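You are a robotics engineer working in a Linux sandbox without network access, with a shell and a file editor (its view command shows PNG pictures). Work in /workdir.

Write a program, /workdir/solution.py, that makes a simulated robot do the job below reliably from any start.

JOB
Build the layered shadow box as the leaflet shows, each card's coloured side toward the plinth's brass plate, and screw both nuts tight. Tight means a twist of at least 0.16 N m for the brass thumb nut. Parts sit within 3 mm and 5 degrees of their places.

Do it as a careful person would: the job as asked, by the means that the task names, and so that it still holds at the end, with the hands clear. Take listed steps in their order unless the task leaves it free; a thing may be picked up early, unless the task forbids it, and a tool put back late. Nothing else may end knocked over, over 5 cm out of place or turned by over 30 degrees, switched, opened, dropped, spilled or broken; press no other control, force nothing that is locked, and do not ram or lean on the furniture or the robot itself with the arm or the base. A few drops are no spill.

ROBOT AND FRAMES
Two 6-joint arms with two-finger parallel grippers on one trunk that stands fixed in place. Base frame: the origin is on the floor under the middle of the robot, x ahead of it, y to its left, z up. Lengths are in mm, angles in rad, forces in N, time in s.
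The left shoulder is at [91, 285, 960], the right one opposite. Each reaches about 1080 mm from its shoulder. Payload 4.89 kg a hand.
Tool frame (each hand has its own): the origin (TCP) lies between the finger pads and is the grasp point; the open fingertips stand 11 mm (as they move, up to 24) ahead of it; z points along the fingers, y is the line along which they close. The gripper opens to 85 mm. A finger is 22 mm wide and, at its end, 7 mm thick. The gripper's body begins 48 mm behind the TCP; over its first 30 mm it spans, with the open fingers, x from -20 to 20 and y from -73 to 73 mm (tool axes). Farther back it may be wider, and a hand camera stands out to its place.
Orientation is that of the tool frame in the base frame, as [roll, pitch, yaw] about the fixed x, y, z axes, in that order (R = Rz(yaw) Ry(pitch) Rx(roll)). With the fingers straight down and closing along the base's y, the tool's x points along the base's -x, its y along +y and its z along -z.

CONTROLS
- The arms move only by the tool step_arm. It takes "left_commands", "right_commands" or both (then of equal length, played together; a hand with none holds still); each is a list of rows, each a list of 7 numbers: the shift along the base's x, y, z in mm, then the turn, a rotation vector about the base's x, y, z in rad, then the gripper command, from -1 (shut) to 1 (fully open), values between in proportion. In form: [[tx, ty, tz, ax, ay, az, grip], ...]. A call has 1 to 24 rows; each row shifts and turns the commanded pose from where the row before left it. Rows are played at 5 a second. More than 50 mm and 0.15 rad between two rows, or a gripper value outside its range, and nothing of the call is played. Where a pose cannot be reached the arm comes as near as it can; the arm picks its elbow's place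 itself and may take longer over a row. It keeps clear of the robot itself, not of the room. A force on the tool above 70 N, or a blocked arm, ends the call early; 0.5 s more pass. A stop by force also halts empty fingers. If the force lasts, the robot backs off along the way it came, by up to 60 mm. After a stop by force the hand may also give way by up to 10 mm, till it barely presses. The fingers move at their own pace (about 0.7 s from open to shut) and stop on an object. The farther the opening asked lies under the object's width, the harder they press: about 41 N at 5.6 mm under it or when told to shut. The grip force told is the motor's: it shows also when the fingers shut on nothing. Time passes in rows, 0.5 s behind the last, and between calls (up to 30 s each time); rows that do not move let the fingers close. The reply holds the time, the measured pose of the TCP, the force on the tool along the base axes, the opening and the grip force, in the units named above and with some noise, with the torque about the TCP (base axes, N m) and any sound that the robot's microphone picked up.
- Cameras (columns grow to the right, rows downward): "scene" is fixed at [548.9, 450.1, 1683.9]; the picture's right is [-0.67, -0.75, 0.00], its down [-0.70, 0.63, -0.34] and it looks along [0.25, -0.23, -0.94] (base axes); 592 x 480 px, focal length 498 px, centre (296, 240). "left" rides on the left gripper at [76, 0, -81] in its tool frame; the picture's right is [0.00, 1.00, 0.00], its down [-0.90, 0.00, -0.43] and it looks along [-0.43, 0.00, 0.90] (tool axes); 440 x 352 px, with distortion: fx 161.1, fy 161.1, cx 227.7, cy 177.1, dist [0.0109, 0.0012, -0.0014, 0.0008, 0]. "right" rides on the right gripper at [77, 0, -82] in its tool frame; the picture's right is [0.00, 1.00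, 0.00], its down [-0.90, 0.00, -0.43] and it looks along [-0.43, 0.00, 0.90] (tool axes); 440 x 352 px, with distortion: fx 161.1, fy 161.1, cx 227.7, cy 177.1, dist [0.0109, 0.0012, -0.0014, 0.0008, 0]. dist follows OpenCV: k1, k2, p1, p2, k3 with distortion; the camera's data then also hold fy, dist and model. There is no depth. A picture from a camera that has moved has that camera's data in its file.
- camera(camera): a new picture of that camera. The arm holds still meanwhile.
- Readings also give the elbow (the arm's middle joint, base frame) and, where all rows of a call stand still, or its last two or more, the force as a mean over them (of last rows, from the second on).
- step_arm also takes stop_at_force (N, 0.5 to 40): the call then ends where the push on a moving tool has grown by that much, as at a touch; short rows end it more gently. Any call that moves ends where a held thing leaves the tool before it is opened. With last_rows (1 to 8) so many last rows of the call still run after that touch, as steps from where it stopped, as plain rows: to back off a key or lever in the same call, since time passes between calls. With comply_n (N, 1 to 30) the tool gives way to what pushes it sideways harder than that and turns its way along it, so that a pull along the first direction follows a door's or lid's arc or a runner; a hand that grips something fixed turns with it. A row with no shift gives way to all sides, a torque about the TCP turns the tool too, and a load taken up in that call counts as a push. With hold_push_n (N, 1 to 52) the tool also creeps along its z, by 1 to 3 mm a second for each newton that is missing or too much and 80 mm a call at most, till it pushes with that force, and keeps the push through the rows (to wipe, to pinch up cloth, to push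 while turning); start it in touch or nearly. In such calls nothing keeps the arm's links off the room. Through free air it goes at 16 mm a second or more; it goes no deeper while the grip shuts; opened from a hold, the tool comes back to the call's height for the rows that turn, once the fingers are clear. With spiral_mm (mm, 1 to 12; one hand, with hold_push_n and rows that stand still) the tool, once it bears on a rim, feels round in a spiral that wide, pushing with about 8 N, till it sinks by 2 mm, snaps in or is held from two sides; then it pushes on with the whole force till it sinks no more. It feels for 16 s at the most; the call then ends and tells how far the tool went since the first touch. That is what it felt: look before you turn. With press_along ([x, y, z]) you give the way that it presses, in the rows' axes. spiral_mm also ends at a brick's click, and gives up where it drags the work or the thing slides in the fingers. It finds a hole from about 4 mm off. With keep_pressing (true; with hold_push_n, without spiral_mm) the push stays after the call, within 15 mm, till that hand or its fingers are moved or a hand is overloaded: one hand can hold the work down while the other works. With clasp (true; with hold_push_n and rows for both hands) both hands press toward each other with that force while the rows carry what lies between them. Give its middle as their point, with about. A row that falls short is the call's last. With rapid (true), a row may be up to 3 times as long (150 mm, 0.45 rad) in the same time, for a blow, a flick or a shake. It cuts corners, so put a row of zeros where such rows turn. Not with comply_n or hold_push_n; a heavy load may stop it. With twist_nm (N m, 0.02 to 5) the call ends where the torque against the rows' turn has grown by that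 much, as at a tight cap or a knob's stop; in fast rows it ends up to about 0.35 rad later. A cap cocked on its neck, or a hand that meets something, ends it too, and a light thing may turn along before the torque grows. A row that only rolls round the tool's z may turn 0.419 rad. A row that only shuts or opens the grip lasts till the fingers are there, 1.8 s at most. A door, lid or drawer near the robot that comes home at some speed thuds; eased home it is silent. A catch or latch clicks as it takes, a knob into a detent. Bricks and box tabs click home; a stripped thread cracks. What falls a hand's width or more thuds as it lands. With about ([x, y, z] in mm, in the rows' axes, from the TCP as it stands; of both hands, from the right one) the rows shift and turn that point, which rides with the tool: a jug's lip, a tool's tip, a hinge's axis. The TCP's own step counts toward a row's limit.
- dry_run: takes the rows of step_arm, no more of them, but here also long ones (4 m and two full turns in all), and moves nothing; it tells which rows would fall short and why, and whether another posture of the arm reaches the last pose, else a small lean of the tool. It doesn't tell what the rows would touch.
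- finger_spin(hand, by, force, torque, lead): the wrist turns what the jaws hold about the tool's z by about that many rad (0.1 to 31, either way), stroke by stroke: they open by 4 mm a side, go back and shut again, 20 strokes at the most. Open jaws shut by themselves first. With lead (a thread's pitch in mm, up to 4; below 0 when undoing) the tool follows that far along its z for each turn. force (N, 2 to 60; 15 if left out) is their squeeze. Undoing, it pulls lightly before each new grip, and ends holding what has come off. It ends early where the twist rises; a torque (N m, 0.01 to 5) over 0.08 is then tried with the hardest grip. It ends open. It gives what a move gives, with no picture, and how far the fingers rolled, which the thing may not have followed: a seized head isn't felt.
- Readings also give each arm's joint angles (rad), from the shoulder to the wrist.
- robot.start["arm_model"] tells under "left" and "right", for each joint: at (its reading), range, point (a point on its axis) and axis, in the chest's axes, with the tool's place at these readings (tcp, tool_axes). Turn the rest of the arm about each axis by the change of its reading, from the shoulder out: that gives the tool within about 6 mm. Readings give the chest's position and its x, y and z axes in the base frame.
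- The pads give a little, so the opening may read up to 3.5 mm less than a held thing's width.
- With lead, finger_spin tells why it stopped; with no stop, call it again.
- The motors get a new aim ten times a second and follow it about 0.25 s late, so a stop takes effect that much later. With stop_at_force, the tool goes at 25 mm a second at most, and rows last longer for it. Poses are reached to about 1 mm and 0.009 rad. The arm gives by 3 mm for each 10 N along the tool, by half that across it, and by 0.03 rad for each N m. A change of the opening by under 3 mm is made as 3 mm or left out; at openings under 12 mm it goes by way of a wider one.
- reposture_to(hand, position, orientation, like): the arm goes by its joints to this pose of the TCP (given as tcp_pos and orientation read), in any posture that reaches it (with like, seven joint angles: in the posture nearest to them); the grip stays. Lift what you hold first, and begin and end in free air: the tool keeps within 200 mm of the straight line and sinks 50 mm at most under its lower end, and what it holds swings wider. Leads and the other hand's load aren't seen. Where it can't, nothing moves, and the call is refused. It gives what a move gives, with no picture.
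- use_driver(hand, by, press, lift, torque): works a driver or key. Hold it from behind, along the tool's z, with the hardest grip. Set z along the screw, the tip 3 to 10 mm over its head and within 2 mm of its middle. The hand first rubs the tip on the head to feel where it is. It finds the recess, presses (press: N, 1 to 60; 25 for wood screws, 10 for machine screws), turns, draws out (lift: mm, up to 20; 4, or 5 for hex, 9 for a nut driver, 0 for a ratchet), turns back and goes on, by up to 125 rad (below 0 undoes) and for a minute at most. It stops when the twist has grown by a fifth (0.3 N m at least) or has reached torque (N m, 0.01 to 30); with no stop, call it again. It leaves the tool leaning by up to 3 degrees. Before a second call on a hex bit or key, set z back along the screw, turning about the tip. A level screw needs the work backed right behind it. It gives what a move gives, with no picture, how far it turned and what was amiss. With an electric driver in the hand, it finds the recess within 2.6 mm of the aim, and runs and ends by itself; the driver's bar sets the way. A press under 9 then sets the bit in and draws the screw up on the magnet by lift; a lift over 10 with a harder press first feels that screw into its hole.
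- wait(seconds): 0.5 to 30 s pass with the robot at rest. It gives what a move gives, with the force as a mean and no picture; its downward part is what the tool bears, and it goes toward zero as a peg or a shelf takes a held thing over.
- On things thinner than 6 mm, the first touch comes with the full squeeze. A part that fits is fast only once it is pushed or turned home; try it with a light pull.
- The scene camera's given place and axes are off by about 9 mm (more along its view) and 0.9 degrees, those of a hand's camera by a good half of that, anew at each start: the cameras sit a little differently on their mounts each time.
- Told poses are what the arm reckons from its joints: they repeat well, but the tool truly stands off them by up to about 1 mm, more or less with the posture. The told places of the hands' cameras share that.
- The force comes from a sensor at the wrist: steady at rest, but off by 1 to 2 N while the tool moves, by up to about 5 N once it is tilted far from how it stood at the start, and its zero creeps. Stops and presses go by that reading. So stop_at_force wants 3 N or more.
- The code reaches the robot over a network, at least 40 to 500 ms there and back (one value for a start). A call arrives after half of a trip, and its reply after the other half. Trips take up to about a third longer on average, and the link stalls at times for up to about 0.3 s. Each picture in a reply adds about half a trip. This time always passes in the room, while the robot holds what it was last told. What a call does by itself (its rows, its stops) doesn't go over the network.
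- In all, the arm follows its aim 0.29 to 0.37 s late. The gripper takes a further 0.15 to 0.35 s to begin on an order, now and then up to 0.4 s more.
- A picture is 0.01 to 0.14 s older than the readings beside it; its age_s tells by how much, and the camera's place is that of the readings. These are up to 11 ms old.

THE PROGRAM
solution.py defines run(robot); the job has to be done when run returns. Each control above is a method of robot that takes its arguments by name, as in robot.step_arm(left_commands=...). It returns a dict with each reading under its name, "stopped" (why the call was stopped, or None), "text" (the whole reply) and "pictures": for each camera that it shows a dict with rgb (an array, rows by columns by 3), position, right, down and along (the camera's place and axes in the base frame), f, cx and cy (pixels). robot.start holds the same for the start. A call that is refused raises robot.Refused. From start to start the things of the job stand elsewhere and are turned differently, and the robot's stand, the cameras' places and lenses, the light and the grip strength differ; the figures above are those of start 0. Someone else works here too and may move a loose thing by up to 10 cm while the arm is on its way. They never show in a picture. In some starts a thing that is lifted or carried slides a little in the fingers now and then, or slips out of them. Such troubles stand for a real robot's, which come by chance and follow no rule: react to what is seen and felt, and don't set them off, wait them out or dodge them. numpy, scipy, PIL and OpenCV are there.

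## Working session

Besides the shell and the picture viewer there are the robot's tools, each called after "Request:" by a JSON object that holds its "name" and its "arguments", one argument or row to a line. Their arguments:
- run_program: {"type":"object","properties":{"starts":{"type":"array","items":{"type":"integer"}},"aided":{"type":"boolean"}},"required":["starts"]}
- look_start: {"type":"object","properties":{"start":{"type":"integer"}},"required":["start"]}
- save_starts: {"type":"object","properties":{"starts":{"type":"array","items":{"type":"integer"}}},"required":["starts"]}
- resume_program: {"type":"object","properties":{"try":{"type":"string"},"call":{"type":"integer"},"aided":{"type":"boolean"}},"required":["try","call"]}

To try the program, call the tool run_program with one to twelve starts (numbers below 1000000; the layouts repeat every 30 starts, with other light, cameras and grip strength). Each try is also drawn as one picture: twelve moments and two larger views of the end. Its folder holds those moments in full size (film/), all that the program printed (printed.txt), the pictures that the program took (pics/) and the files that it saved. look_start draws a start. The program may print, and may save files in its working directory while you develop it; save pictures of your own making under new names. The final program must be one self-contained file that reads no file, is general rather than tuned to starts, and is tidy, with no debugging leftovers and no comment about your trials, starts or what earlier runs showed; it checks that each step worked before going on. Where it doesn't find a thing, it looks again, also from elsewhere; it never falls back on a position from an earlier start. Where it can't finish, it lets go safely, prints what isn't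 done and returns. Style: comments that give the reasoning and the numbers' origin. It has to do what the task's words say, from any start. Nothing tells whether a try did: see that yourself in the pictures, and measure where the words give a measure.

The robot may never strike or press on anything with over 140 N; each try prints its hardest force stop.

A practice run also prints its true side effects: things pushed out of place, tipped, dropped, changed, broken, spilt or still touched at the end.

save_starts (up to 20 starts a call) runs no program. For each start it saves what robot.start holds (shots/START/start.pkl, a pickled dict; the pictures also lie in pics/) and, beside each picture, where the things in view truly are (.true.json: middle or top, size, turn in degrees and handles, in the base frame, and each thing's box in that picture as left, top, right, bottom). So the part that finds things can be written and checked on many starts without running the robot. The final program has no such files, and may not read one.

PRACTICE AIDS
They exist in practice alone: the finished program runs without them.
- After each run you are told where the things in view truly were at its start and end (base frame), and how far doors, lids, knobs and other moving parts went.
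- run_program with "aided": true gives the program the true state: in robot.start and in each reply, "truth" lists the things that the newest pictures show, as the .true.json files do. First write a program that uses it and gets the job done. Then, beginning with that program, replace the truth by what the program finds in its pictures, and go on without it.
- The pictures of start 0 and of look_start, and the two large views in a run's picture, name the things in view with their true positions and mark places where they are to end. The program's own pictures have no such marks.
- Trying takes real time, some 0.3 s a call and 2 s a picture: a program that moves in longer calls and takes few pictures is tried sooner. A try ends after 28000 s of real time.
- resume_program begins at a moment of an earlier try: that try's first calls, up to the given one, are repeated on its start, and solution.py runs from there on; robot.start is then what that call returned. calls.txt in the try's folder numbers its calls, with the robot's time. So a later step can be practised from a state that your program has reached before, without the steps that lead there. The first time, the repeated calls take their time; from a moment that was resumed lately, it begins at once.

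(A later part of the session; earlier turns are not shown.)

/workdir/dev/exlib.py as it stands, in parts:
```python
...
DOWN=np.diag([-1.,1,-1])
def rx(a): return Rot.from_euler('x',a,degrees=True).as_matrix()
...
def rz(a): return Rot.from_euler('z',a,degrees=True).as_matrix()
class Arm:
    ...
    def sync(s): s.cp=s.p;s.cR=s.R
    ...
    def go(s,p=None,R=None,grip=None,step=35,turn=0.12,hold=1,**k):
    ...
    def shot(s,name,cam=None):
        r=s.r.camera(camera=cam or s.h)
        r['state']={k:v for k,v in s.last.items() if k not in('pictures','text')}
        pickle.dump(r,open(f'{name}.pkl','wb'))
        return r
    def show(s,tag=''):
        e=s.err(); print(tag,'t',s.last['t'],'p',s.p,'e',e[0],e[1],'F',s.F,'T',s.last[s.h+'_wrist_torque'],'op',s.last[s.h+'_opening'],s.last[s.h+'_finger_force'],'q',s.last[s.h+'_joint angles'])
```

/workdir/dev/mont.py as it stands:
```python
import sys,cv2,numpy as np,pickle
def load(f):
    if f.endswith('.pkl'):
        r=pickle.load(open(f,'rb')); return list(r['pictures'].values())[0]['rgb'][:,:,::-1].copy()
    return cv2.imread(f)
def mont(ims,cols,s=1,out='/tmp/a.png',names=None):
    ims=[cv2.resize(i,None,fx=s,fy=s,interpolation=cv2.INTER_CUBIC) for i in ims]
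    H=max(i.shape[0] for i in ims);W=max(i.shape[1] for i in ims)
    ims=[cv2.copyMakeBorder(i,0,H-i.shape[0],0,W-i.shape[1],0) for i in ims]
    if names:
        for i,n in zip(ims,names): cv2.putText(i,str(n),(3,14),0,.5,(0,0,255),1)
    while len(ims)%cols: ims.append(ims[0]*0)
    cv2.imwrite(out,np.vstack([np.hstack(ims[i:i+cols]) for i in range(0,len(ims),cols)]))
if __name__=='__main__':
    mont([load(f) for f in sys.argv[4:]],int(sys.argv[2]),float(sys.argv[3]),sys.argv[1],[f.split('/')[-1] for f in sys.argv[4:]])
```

View /tmp/a.png

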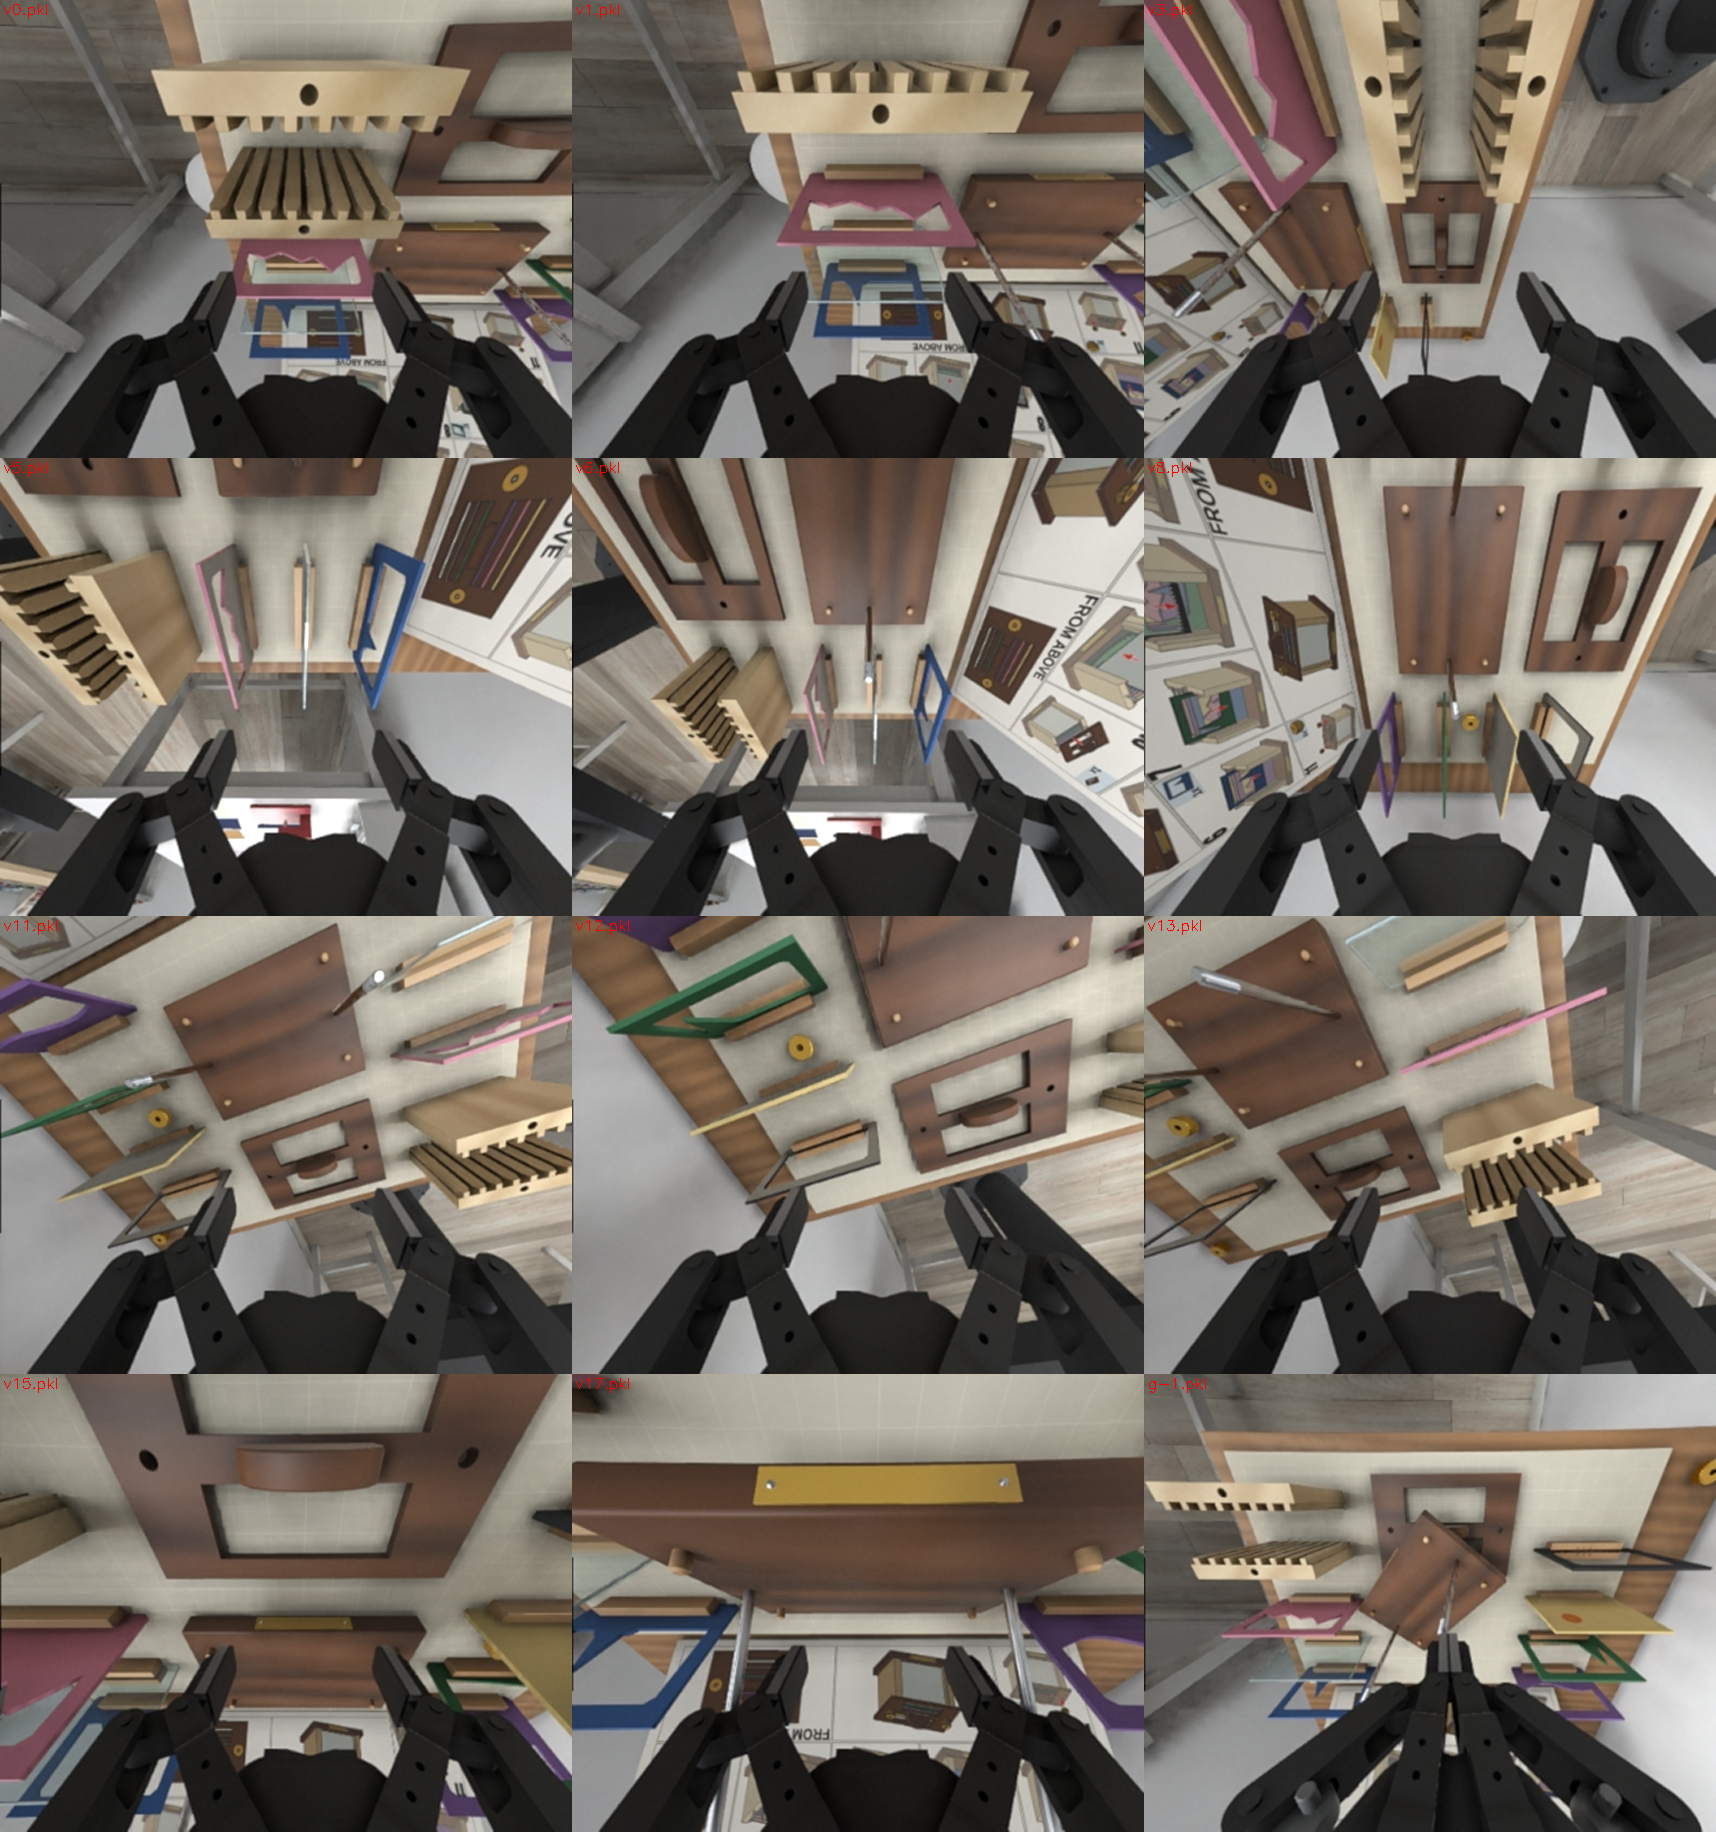

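```bash
cd /workdir; cat > dev/meas.py <<'E'
import numpy as np, cv2, pickle, sys
from scipy.spatial.transform import Rotation as Rot
from scipy.optimize import least_squares
from scipy.ndimage import map_coordinates
np.set_printoptions(precision=2,suppress=True,linewidth=150)
class V:
    def __init__(s,f):
        r=pickle.load(open(f,'rb')); c=list(r['pictures'].values())[0]; s.c=c; s.name=f
        s.im=c['rgb'].astype(np.float32); s.p0=np.array(c['position']); 
        M=np.array([c['right'],c['down'],c['along']]).T; u,_,vt=np.linalg.svd(M); s.R0=u@vt
        s.set(np.zeros(6))
    def set(s,d,e=np.zeros(3)):
        s.p=s.p0+s.R0@d[:3]+e; s.R=s.R0@Rot.from_rotvec(np.radians(d[3:])).as_matrix()
    def proj(s,X):
        q=(np.asarray(X,float)-s.p)@s.R; z=np.maximum(q[...,2],1e-3); x=q[...,0]/z;y=q[...,1]/z
        k1,k2,p1,p2,k3=s.c['dist']; r2=x*x+y*y; g=1+k1*r2+k2*r2*r2
        return np.stack([s.c['cx']+s.c['f']*(x*g+2*p1*x*y+p2*(r2+2*x*x)),s.c['cy']+s.c['fy']*(y*g+p1*(r2+2*y*y)+2*p2*x*y)],-1)
    def samp(s,uv):
        return np.stack([map_coordinates(s.im[...,k],[uv[...,1],uv[...,0]],order=3,cval=0) for k in range(3)],-1)
    def rect(s,o,a,b,w,h,res,grid=10):
        gx,gy=np.meshgrid(np.arange(-w,w,res),np.arange(-h,h,res))
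        X=np.array(o,float)+gx[...,None]*np.array(a)+gy[...,None]*np.array(b)
        im=np.clip(s.samp(s.proj(X)),0,255).astype(np.uint8)[...,::-1].copy()
        for g in range(-int(w//grid)*grid,int(w)+1,grid):
            for gg in range(-int(h//grid)*grid,int(h)+1,grid):
                cv2.drawMarker(im,(round((g+w)/res),round((gg+h)/res)),(0,0,255) if g and gg else (255,0,0),cv2.MARKER_CROSS,5,1)
        return im
def rectedges(c,hx,hy,z):
    P=[np.array([c[0]+sx*hx,c[1]+sy*hy,z]) for sx,sy in((-1,-1),(1,-1),(1,1),(-1,1))]
    return [(P[i],P[(i+1)%4]) for i in range(4)]
def model(q):
    E=[]
    E+=rectedges((855,255),62,88,749+q[0])
    E+=rectedges((694,255),62,88,749+q[1])
    E+=rectedges((790,255),180,255,749)
    a=rectedges((719,73),10,56,850); E+=[a[1]]; E+=[(np.array([729,y,850]),np.array([718,y,850])) for y in(17,129)]
    a=rectedges((659,73),10,56,850); E+=[a[3]]; E+=[(np.array([649,y,850]),np.array([660,y,850])) for y in(17,129)]
    return E
def pts(q):
    X=[];T=[]
    for a,b in model(q):
        n=max(3,int(np.linalg.norm(b-a)/5)) if np.linalg.norm(b-a)>20 else 6
        n=min(n,24)
        for t in (np.arange(n)+1)/(n+1): X.append(a+t*(b-a));T.append((b-a)/np.linalg.norm(b-a))
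    return np.array(X),np.array(T)
if __name__=='__main__':
    Vs=[V(f'runs/005_start0/v{i}.pkl') for i in range(17)]+[V(f'runs/004_start0/v{i}.pkl') for i in range(7,16)]
    x=np.r_[np.zeros(6),16,8.,np.zeros(3*len(Vs))]
    def setx(x):
        for i,v in enumerate(Vs): v.set(x[:6],x[8+3*i:11+3*i])
    for it,rng in enumerate([10,8,6,4,3,2,2,1.5,1.5]):
        setx(x); X,T=pts(x[6:8]); M=[]
        for v in Vs:
            u=v.proj(X); t=v.proj(X+T*.5)-u; t/=np.linalg.norm(t,axis=1)[:,None]+1e-9; n=np.c_[-t[:,1],t[:,0]]
            ok=(u[:,0]>12)&(u[:,0]<428)&(u[:,1]>12)&(u[:,1]<205)&(((X-v.p)@v.R)[:,2]>20)
            s=np.arange(-rng-1,rng+1.01,.25); idx=np.where(ok)[0]
            pr=v.samp(u[idx,None]+s[None,:,None]*n[idx,None]); g=np.linalg.norm(pr[:,4:]-pr[:,:-4],axis=2); s=s[2:-2]
            k=g.argmax(1); good=(k>0)&(k<len(s)-1)&(g.max(1)>15); k=np.clip(k,1,len(s)-2); r=np.arange(len(k))
            a,b,c=g[r,k-1],g[r,k],g[r,k+1]; off=s[k]+.25*.5*(a-c)/(a-2*b+c-1e-9)
            M.append((idx[good],(u[idx]+off[:,None]*n[idx])[good],n[idx][good]))
        def res(x):
            setx(x); X,_=pts(x[6:8])
            return np.concatenate([((v.proj(X[i])-u)*n).sum(1) for v,(i,u,n) in zip(Vs,M)]+[x[8:]*(1 if it>4 else 10)])
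        o=least_squares(res,x,loss='cauchy',f_scale=rng/5,max_nfev=10); x=o.x; print(rng,x[:8],np.median(abs(o.fun)),len(o.fun))
    print(x[8:].reshape(-1,3).T)
    setx(x); pickle.dump({v.name:(v.p,v.R) for v in Vs},open('/tmp/cal0.pkl','wb'))
E
time python3 dev/meas.py
```

```text
10 [ -3.65  -2.87 -13.15  -0.32  -0.34  -0.13  17.09   6.59] 0.5287915056998533 3580
8 [ -3.97  -2.61 -13.71  -0.25  -0.33  -0.09  18.04   7.37] 0.266878352228947 4160
6 [ -4.04  -2.55 -13.71  -0.25  -0.31  -0.07  18.25   7.55] 0.23410036977532706 4158
4 [ -4.05  -2.51 -13.65  -0.23  -0.31  -0.07  18.68   7.68] 0.19385079233318153 4109
3 [ -4.07  -2.53 -13.61  -0.22  -0.31  -0.07  18.85   7.77] 0.16981712813206662 4018
2 [ -4.09  -2.51 -13.73  -0.22  -0.31  -0.07  18.86   7.76] 0.14181905090923919 3920
2 [ -4.1   -2.51 -13.73  -0.22  -0.31  -0.07  18.86   7.76] 0.14246687744378428 3909
1.5 [ -4.1   -2.51 -13.73  -0.22  -0.31  -0.07  18.87   7.78] 0.13330905690625755 3876
1.5 [ -4.1   -2.52 -13.74  -0.22  -0.31  -0.07  18.87   7.78] 0.13247896971452777 3873
[[ 0.17  0.2   0.01  0.51  0.68  0.29  0.33  0.34 -0.    0.2   0.18  0.5   0.1   0.5   0.02  0.01  0.31 -0.04  0.1   0.08  0.1   0.41  0.02  2.58
  -0.13 -0.11]
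 [-0.21 -0.22 -0.13  3.78 -0.72 -0.02  0.    0.31 -0.27  2.14 -0.23  0.03  0.26  0.12  0.24 -0.04 -0.05  0.11  0.1   0.12 -0.07  0.06 -0.    0.02
   0.16  0.4 ]
 [-0.24 -0.24 -0.19 -0.27 -1.61  0.15  0.28  0.73  0.23  0.08  0.71  0.43  0.35  0.23  0.13 -0.31 -0.27  0.57 -0.06 -0.05  0.22 -0.22 -0.34 -0.34
  -0.06  0.14]]
real	0m23.606s
user	0m31.107s
sys	0m0.183s
```

```bash
cd /workdir; cat > /tmp/r1.py <<'E'
import sys; sys.path.insert(0,'dev')
from meas import *
from mont import mont
cal=pickle.load(open('/tmp/cal0.pkl','rb'))
def G(f):
    v=V(f)
    if f in cal: v.p,v.R=cal[f]
    else: v.set(np.array([-4.1,-2.52,-13.74,-0.22,-0.31,-0.07]))
    return v
A=lambda i:G(f'runs/005_start0/v{i}.pkl'); B=lambda i:G(f'runs/004_start0/v{i}.pkl')
E
cat /tmp/r1.py > dev/r1.py; cat > /tmp/r2.py <<'E'
exec(open('dev/r1.py').read())
mont([A(0).rect((659,73,850),(0,1,0),(1,0,0),62,16,.1,5),A(1).rect((719,73,850),(0,1,0),(1,0,0),62,16,.1,5),A(0).rect((709,73,825),(0,1,0),(0,0,-1),62,30,.1,5)],1)
E
python3 /tmp/r2.py
```

```text
(no output)
```

View /tmp/a.png

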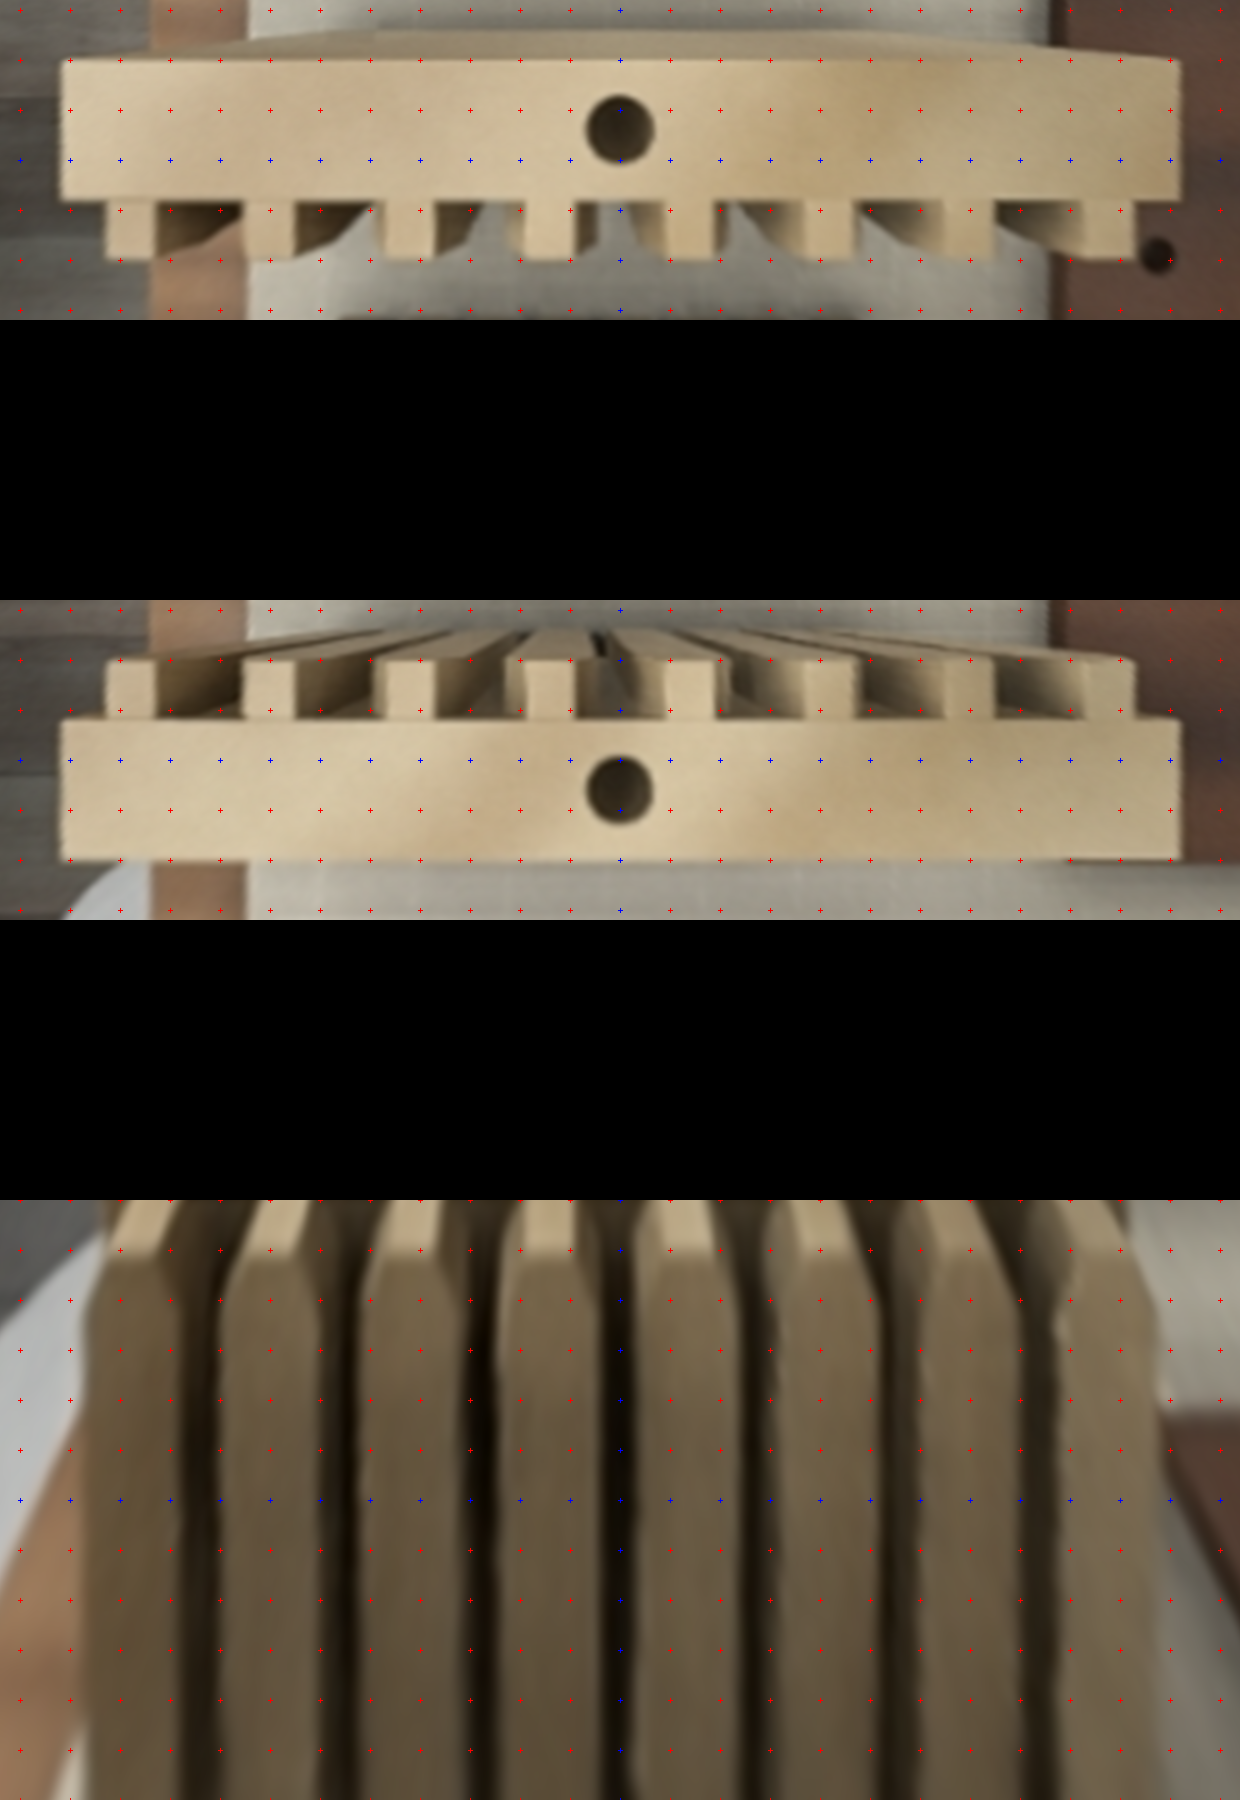

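```bash
cd /workdir; cat > /tmp/r2.py <<'E'
exec(open('dev/r1.py').read())
mont([A(8).rect((855,255,769),(0,1,0),(1,0,0),95,68,.25),A(15).rect((694,255,757),(0,1,0),(1,0,0),95,68,.25),
 A(15).rect((689,255,777),(0,1,0),(0,0,-1),38,27,.1,5),A(17).rect((793,255,760),(0,1,0),(0,0,-1),95,30,.25,5),
 A(13).rect((855,184,865),(.76,-.64,0),(0,0,-1),15,35,.13,5),A(17).rect((855,255,805),(0,1,0),(0,0,-1),95,50,.25,10)],2)
E
python3 /tmp/r2.py
```

```text
(no output)
```

View /tmp/a.png

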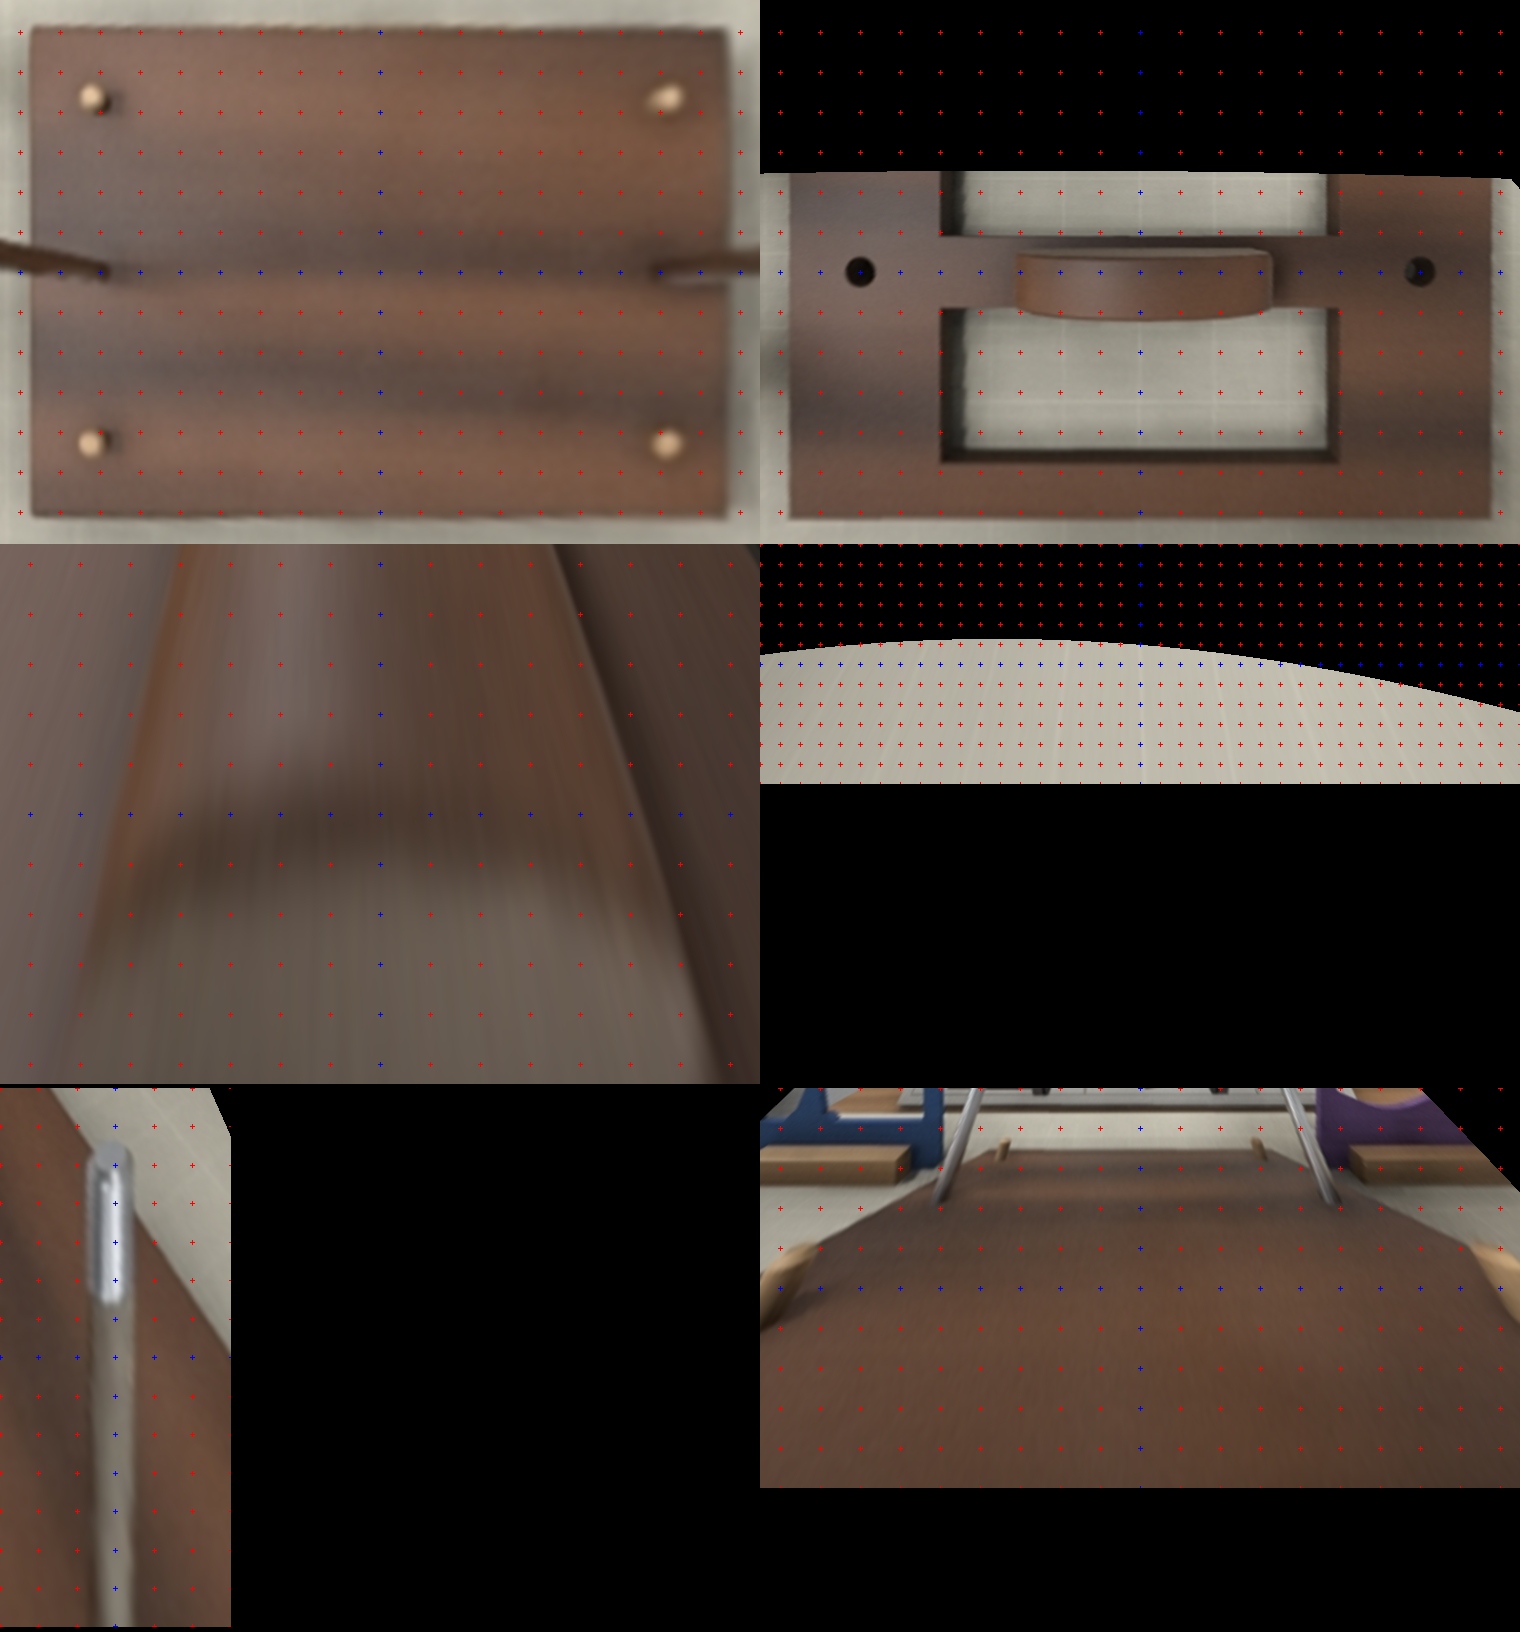

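```bash
cd /workdir; cat > /tmp/r2.py <<'E'
exec(open('dev/r1.py').read())
F=lambda v,x,y:v.rect((x-1.5,y,799),(0,-1,0),(0,0,-1),68,56,.25)
mont([F(B(4),930,73),F(B(6),930,437),F(B(10),790,437),F(A(0),795,73),F(A(12),860,437),F(A(12),723,437),
 A(5).rect((862,73,760),(0,1,0),(1,0,0),68,30,.25,5),B(10).rect((720,437,760),(0,1,0),(1,0,0),68,30,.25,5),B(10).rect((793,255,760),(0,1,0),(0,0,-1),68,20,.25,5),
 A(11).rect((701,255,777),(0,1,0),(0,0,-1),40,27,.2,5),A(8).rect((701,255,777),(0,1,0),(0,0,-1),40,27,.2,5),A(12).rect((822,420,764),(0,1,0),(1,0,0),25,25,.2,5)],3)
E
python3 /tmp/r2.py
```

```text
(no output)
```

View /tmp/a.png

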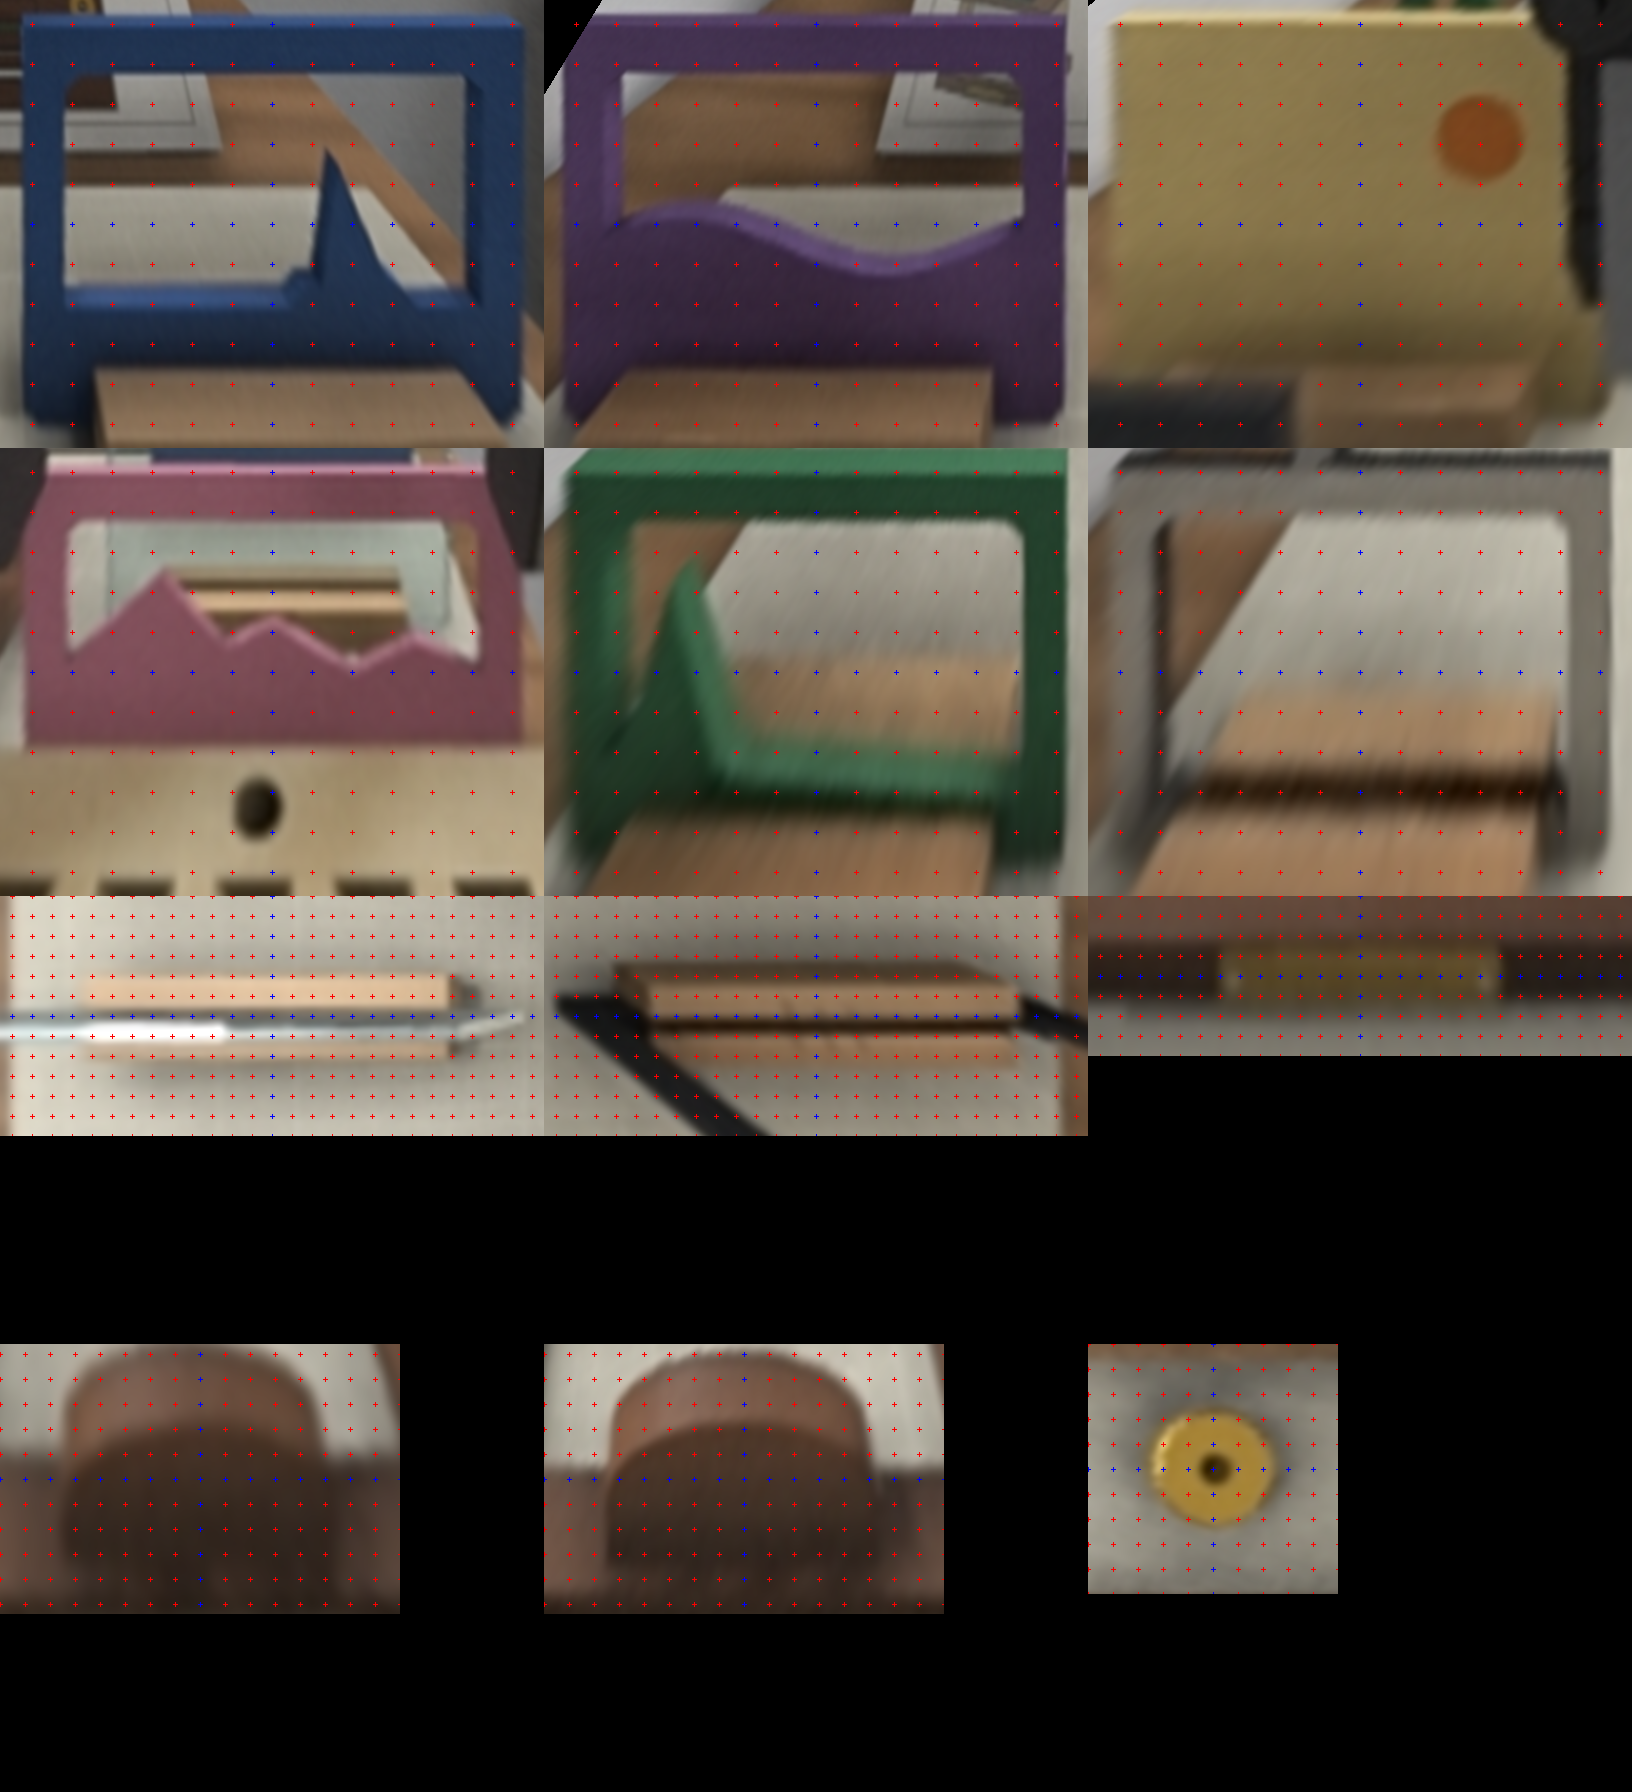

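```bash
cd /workdir
cat > dev/ex3.py <<'E'
def G(w): return w/42.5-1
def run(robot):
    Rr=Arm(robot,'right'); Rr.go([480,-250,1050])
    L=Arm(robot,'left')
    def fine(p,R):
        L.go(p,R)
        for i in range(2):
            e=L.p-np.array(p); w=Rot.from_matrix(L.R@R.T).as_rotvec()
            if np.linalg.norm(e)<.5 and np.linalg.norm(w)<.004: break
            L.sync(); L.go(p,R)
    def tr(name):
        r=robot.camera(camera='scene')
        print('   truth',[(t['centre'],t['yaw'],t['tilt']) for t in r['truth']['things'] if name in t['name']] if isinstance(r['truth'],dict) else [(t['centre'],t['yaw'],t['tilt']) for t in r['truth'] if name in t['name']])
    def down(dz,f=8,step=5):
        r=L.go(L.cp+[0,0,-dz],step=step,stop_at_force=f); L.show('down'); 
        s=[l for l in r['text'].split('\n') if 'sound' in l or 'heard' in l]
        if s: print(s)
        return r
    # walls: TCP 4 below the top
    for (x,yaw0,yaw1,y) in ((659,90,180,None),(719,-90,0,None)):
        pass
    for x,a0,a1,y in ((659,-90,0,188),(719,-90,0,322)):
        L.go([x,73,950],rz(a0)@DOWN,grip=G(36)); fine([x,73,880],rz(a0)@DOWN); L.go([x,73,850]); L.go(grip=-1,hold=0); L.show('gripped'); L.shot(f'w{x}a')
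        L.go([x,73,1000]); L.show('lifted'); L.go([855,y,1005],rz(a1)@DOWN); fine([855,y,996],rz(a1)@DOWN); L.show('over'); L.shot(f'w{x}b')
        down(20); down(80); down(30,15,2); tr('wall'); L.go(grip=G(36),hold=0); L.go(L.cp+[0,0,90]); tr('wall')
    cards=[('yellow',790,437),('pink',795,73),('purple',930,437),('blue',930,73),('green',860,437),('black',720,437),('pane',862,73)]
    for k,(n,x,y) in enumerate(cards):
        tilt=(15 if y>255 else -30 if n=='blue' else -15); off=(-10 if y>255 else 25 if n=='blue' else 0)
        R=rx(tilt)@rz(-90 if y>255 else 90)@DOWN; z=R[:,2]
        tip=np.array([x,y+off,849-(10 if abs(tilt)<20 else 8)]); p=tip-24*z
        L.go([820,255,980],R,grip=G(20)); L.go(p+[-20,0,70]); fine(p+[0,0,30],R); fine(p,R); L.go(grip=-1,hold=0); L.show('gripped '+n); L.shot(n+'a')
        L.go(p+[0,0,25]); L.show('lifted'); L.go(p+[-40,0,115]);  L.go(p+[-70,0,155]); L.show('lifted')
        q=p+np.array([897-14*k-x,255-y,871+4-749])
        L.go(q+[-20,0,25]); fine(q+[0,0,8],R); fine(q,R); L.show('over'); L.shot(n+'b')
        down(25,6); down(66,6); tr(n); L.go(grip=G(14),hold=0); L.go(L.cp+[0,0,50]); tr(n)
    R=rz(-90)@DOWN
    L.go([694,255,950],R,grip=G(30)); fine([694,255,830],R); L.go([694,255,787]); L.go(grip=-1,hold=0); L.show('gripped roof'); L.shot('roofa')
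    L.go([694,255,950]); L.go([855,255,950]); fine([855,255,933],R); L.shot('roofb'); down(35,15,2); tr('roof'); L.go(grip=G(30),hold=0); L.go(L.cp+[0,0,60]); tr('roof')
E
cat dev/exlib.py dev/ex3.py > solution.py
```

```text
(no output)
```

Request:
{"name": "run_program", "arguments": {
  "starts": [0],
  "aided": true
}}

```text
start 0: the program ran to its end; ended at 394 s after 249 calls; force stops 1, the hardest at 70 N; side effects: none; picture: runs/006_start0/film.png
truly, at the start (base frame, mm): weighted plinth middle [855.0, 255.0, 820.0], turned -90.0 degrees; grooved side wall middle [719.0, 73.0, 799.0], turned 180.0 degrees; grooved side wall middle [659.0, 73.0, 799.0], turned 0.0 degrees; yellow sky card middle [790.0, 437.0, 799.0], turned -90.0 degrees; pink mountain card middle [795.0, 73.0, 799.0], turned -90.0 degrees; purple hill card middle [930.0, 437.0, 799.0], turned -90.0 degrees; blue sail card middle [930.0, 73.0, 799.0], turned -90.0 degrees; green tree card middle [860.0, 437.0, 799.0], turned -90.0 degrees; black grass card middle [720.0, 437.0, 799.0], turned -90.0 degrees; clear pane middle [862.0, 73.0, 799.0], turned -90.0 degrees; crested roof middle [694.0, 255.0, 768.0], turned -90.0 degrees; brass thumb nut middle [635.0, 559.0, 747.0], turned 175.0 degrees; brass thumb nut middle [822.0, 420.0, 756.0], turned 10.0 degrees
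truly, at the end (base frame, mm): weighted plinth middle [855.0, 255.0, 820.0], turned -90.0 degrees; grooved side wall middle [855.0, 322.0, 819.0], turned -90.0 degrees; grooved side wall middle [855.0, 188.0, 819.0], turned 90.0 degrees; yellow sky card middle [896.0, 255.0, 819.0], turned -90.0 degrees; pink mountain card middle [883.0, 255.0, 819.0], turned -90.0 degrees; purple hill card middle [930.0, 437.0, 799.0], turned -90.0 degrees; blue sail card middle [930.0, 73.0, 799.0], turned -90.0 degrees; green tree card middle [841.0, 255.0, 819.0], turned -90.0 degrees; black grass card middle [826.0, 255.0, 819.0], turned -90.0 degrees; clear pane middle [812.0, 255.0, 819.0], turned -90.0 degrees; crested roof middle [855.0, 255.0, 889.0], turned -90.0 degrees; brass thumb nut middle [635.0, 559.0, 747.0], turned 175.0 degrees; brass thumb nut middle [822.0, 420.0, 756.0], turned 10.0 degrees; cream project board middle [790.0, 255.0, 754.0], turned -90.0 degrees; shadow box leaflet middle [1079.0, 255.0, 873.0], turned -90.0 degrees
-0.5 -0.4] T [0.09, 0.02, 0.0] op 2.8 35.8 q [-0.12, 0.253, 0.0, 1.642, 1.927, 1.838, -1.7]
over t 306.7 p [827.1 239.2 988.6] e [0.1  0.41 0.42] [ 0.01  0.48 -0.15] F [0.1 0.  0.2] T [-0.01, 0.03, 0.0] op 2.8 35.2 q [0.14, 0.798, 0.0, 0.85, 1.602, 1.829, -1.429]
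down t 309.3 p [827.2 239.3 963. ] e [ 0.2   0.51 -0.18] [ 0.01  0.48 -0.15] F [-0.8  0.2 -0.1] T [-0.03, -0.1, -0.02] op 2.8 36.1 q [0.14, 0.806, 0.0, 0.899, 1.662, 1.829, -1.429]
down t 313.4 p [826.9 238.9 897.6] e [-0.1   0.11  0.42] [ 0.01  0.48 -0.15] F [-0.6 -0.6 -0.1] T [0.08, -0.07, -0.01] op 2.8 35.5 q [0.14, 0.845, 0.0, 1.0, 1.801, 1.829, -1.429]
   truth [([827.0, 254.0, 835.0], -90.0, 1)]
   truth [([826.0, 254.0, 819.0], -90.0, 0)]
gripped pane t 336.6 p [862.1  78.9 862. ] e [ 0.1  -0.31 -0.18] [-0.47  0.09  0.08] F [ 0.5  0.  -0.8] T [-0.04, 0.06, -0.02] op 2.8 35.8 q [0.173, 1.004, 0.0, 0.82, 1.871, 1.306, 1.752]
lifted t 338.4 p [862.3  79.  886.9] e [ 0.3  -0.21 -0.28] [-0.41  0.09  0.08] F [ 0.4  0.  -1.1] T [-0.02, 0.06, -0.04] op 2.8 35.5 q [0.173, 0.986, 0.0, 0.789, 1.82, 1.306, 1.752]
lifted t 341.6 p [ 791.9   78.6 1017.2] e [-0.1  -0.61  0.02] [-0.41  0.09  0.08] F [ 0.8  0.  -0.9] T [0.0, 0.11, -0.06] op 2.8 35.6 q [0.19, 0.721, 0.0, 0.935, 1.709, 1.306, 1.77]
over t 351.9 p [814.  261.1 988.2] e [ 1.   -0.11  0.02] [-0.13  0.48  0.09] F [ 0.4 -0.1 -0.7] T [-0.01, 0.07, -0.04] op 2.8 35.6 q [-0.051, 0.67, 0.0, 1.079, 1.728, 1.307, 1.52]
down t 354.4 p [813.7 260.7 962.7] e [ 0.7  -0.51 -0.48] [-0.13  0.48  0.09] F [ 0.6  0.1 -0.4] T [-0.04, 0.09, -0.03] op 2.8 35.8 q [-0.051, 0.684, 0.0, 1.121, 1.784, 1.307, 1.52]
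down t 358.2 p [813.5 260.7 897.4] e [ 0.5  -0.51  0.22] [-0.13  0.48  0.09] F [ 0.3  0.1 -0.2] T [0.0, 0.08, -0.04] op 2.8 35.6 q [-0.051, 0.733, 0.0, 1.21, 1.922, 1.307, 1.52]
   truth [([813.0, 255.0, 834.0], -90.0, 1)]
   truth [([813.0, 256.0, 819.0], -90.0, 0)]
gripped roof t 377.3 p [694.7 255.  787.3] e [0.7 0.  0.3] [ 0.17 -0.03  0.07] F [-0.1  0.1  0.5] T [-0.01, 0.04, -0.04] op 12.0 40.9 q [0.049, 0.649, 0.0, 1.677, 2.327, 1.574, -1.518]
STOP stopped in row 15 (left hand): the force on the tool passed its limit at 70 N (the readings are from after the stop); the commanded pose is now the measured one
down t 390.0 p [854.9 254.4 914.3] e [0. 0. 0.] [0. 0. 0.] F [-0.5 -0.2 -1.1] T [0.03, -0.04, -0.02] op 12.0 40.8 q [0.04, 0.845, 0.0, 0.948, 1.796, 1.574, -1.534]
   truth [([855.0, 255.0, 891.0], -90.0, 0)]
   truth [([855.0, 255.0, 889.0], -90.0, 0)]
```

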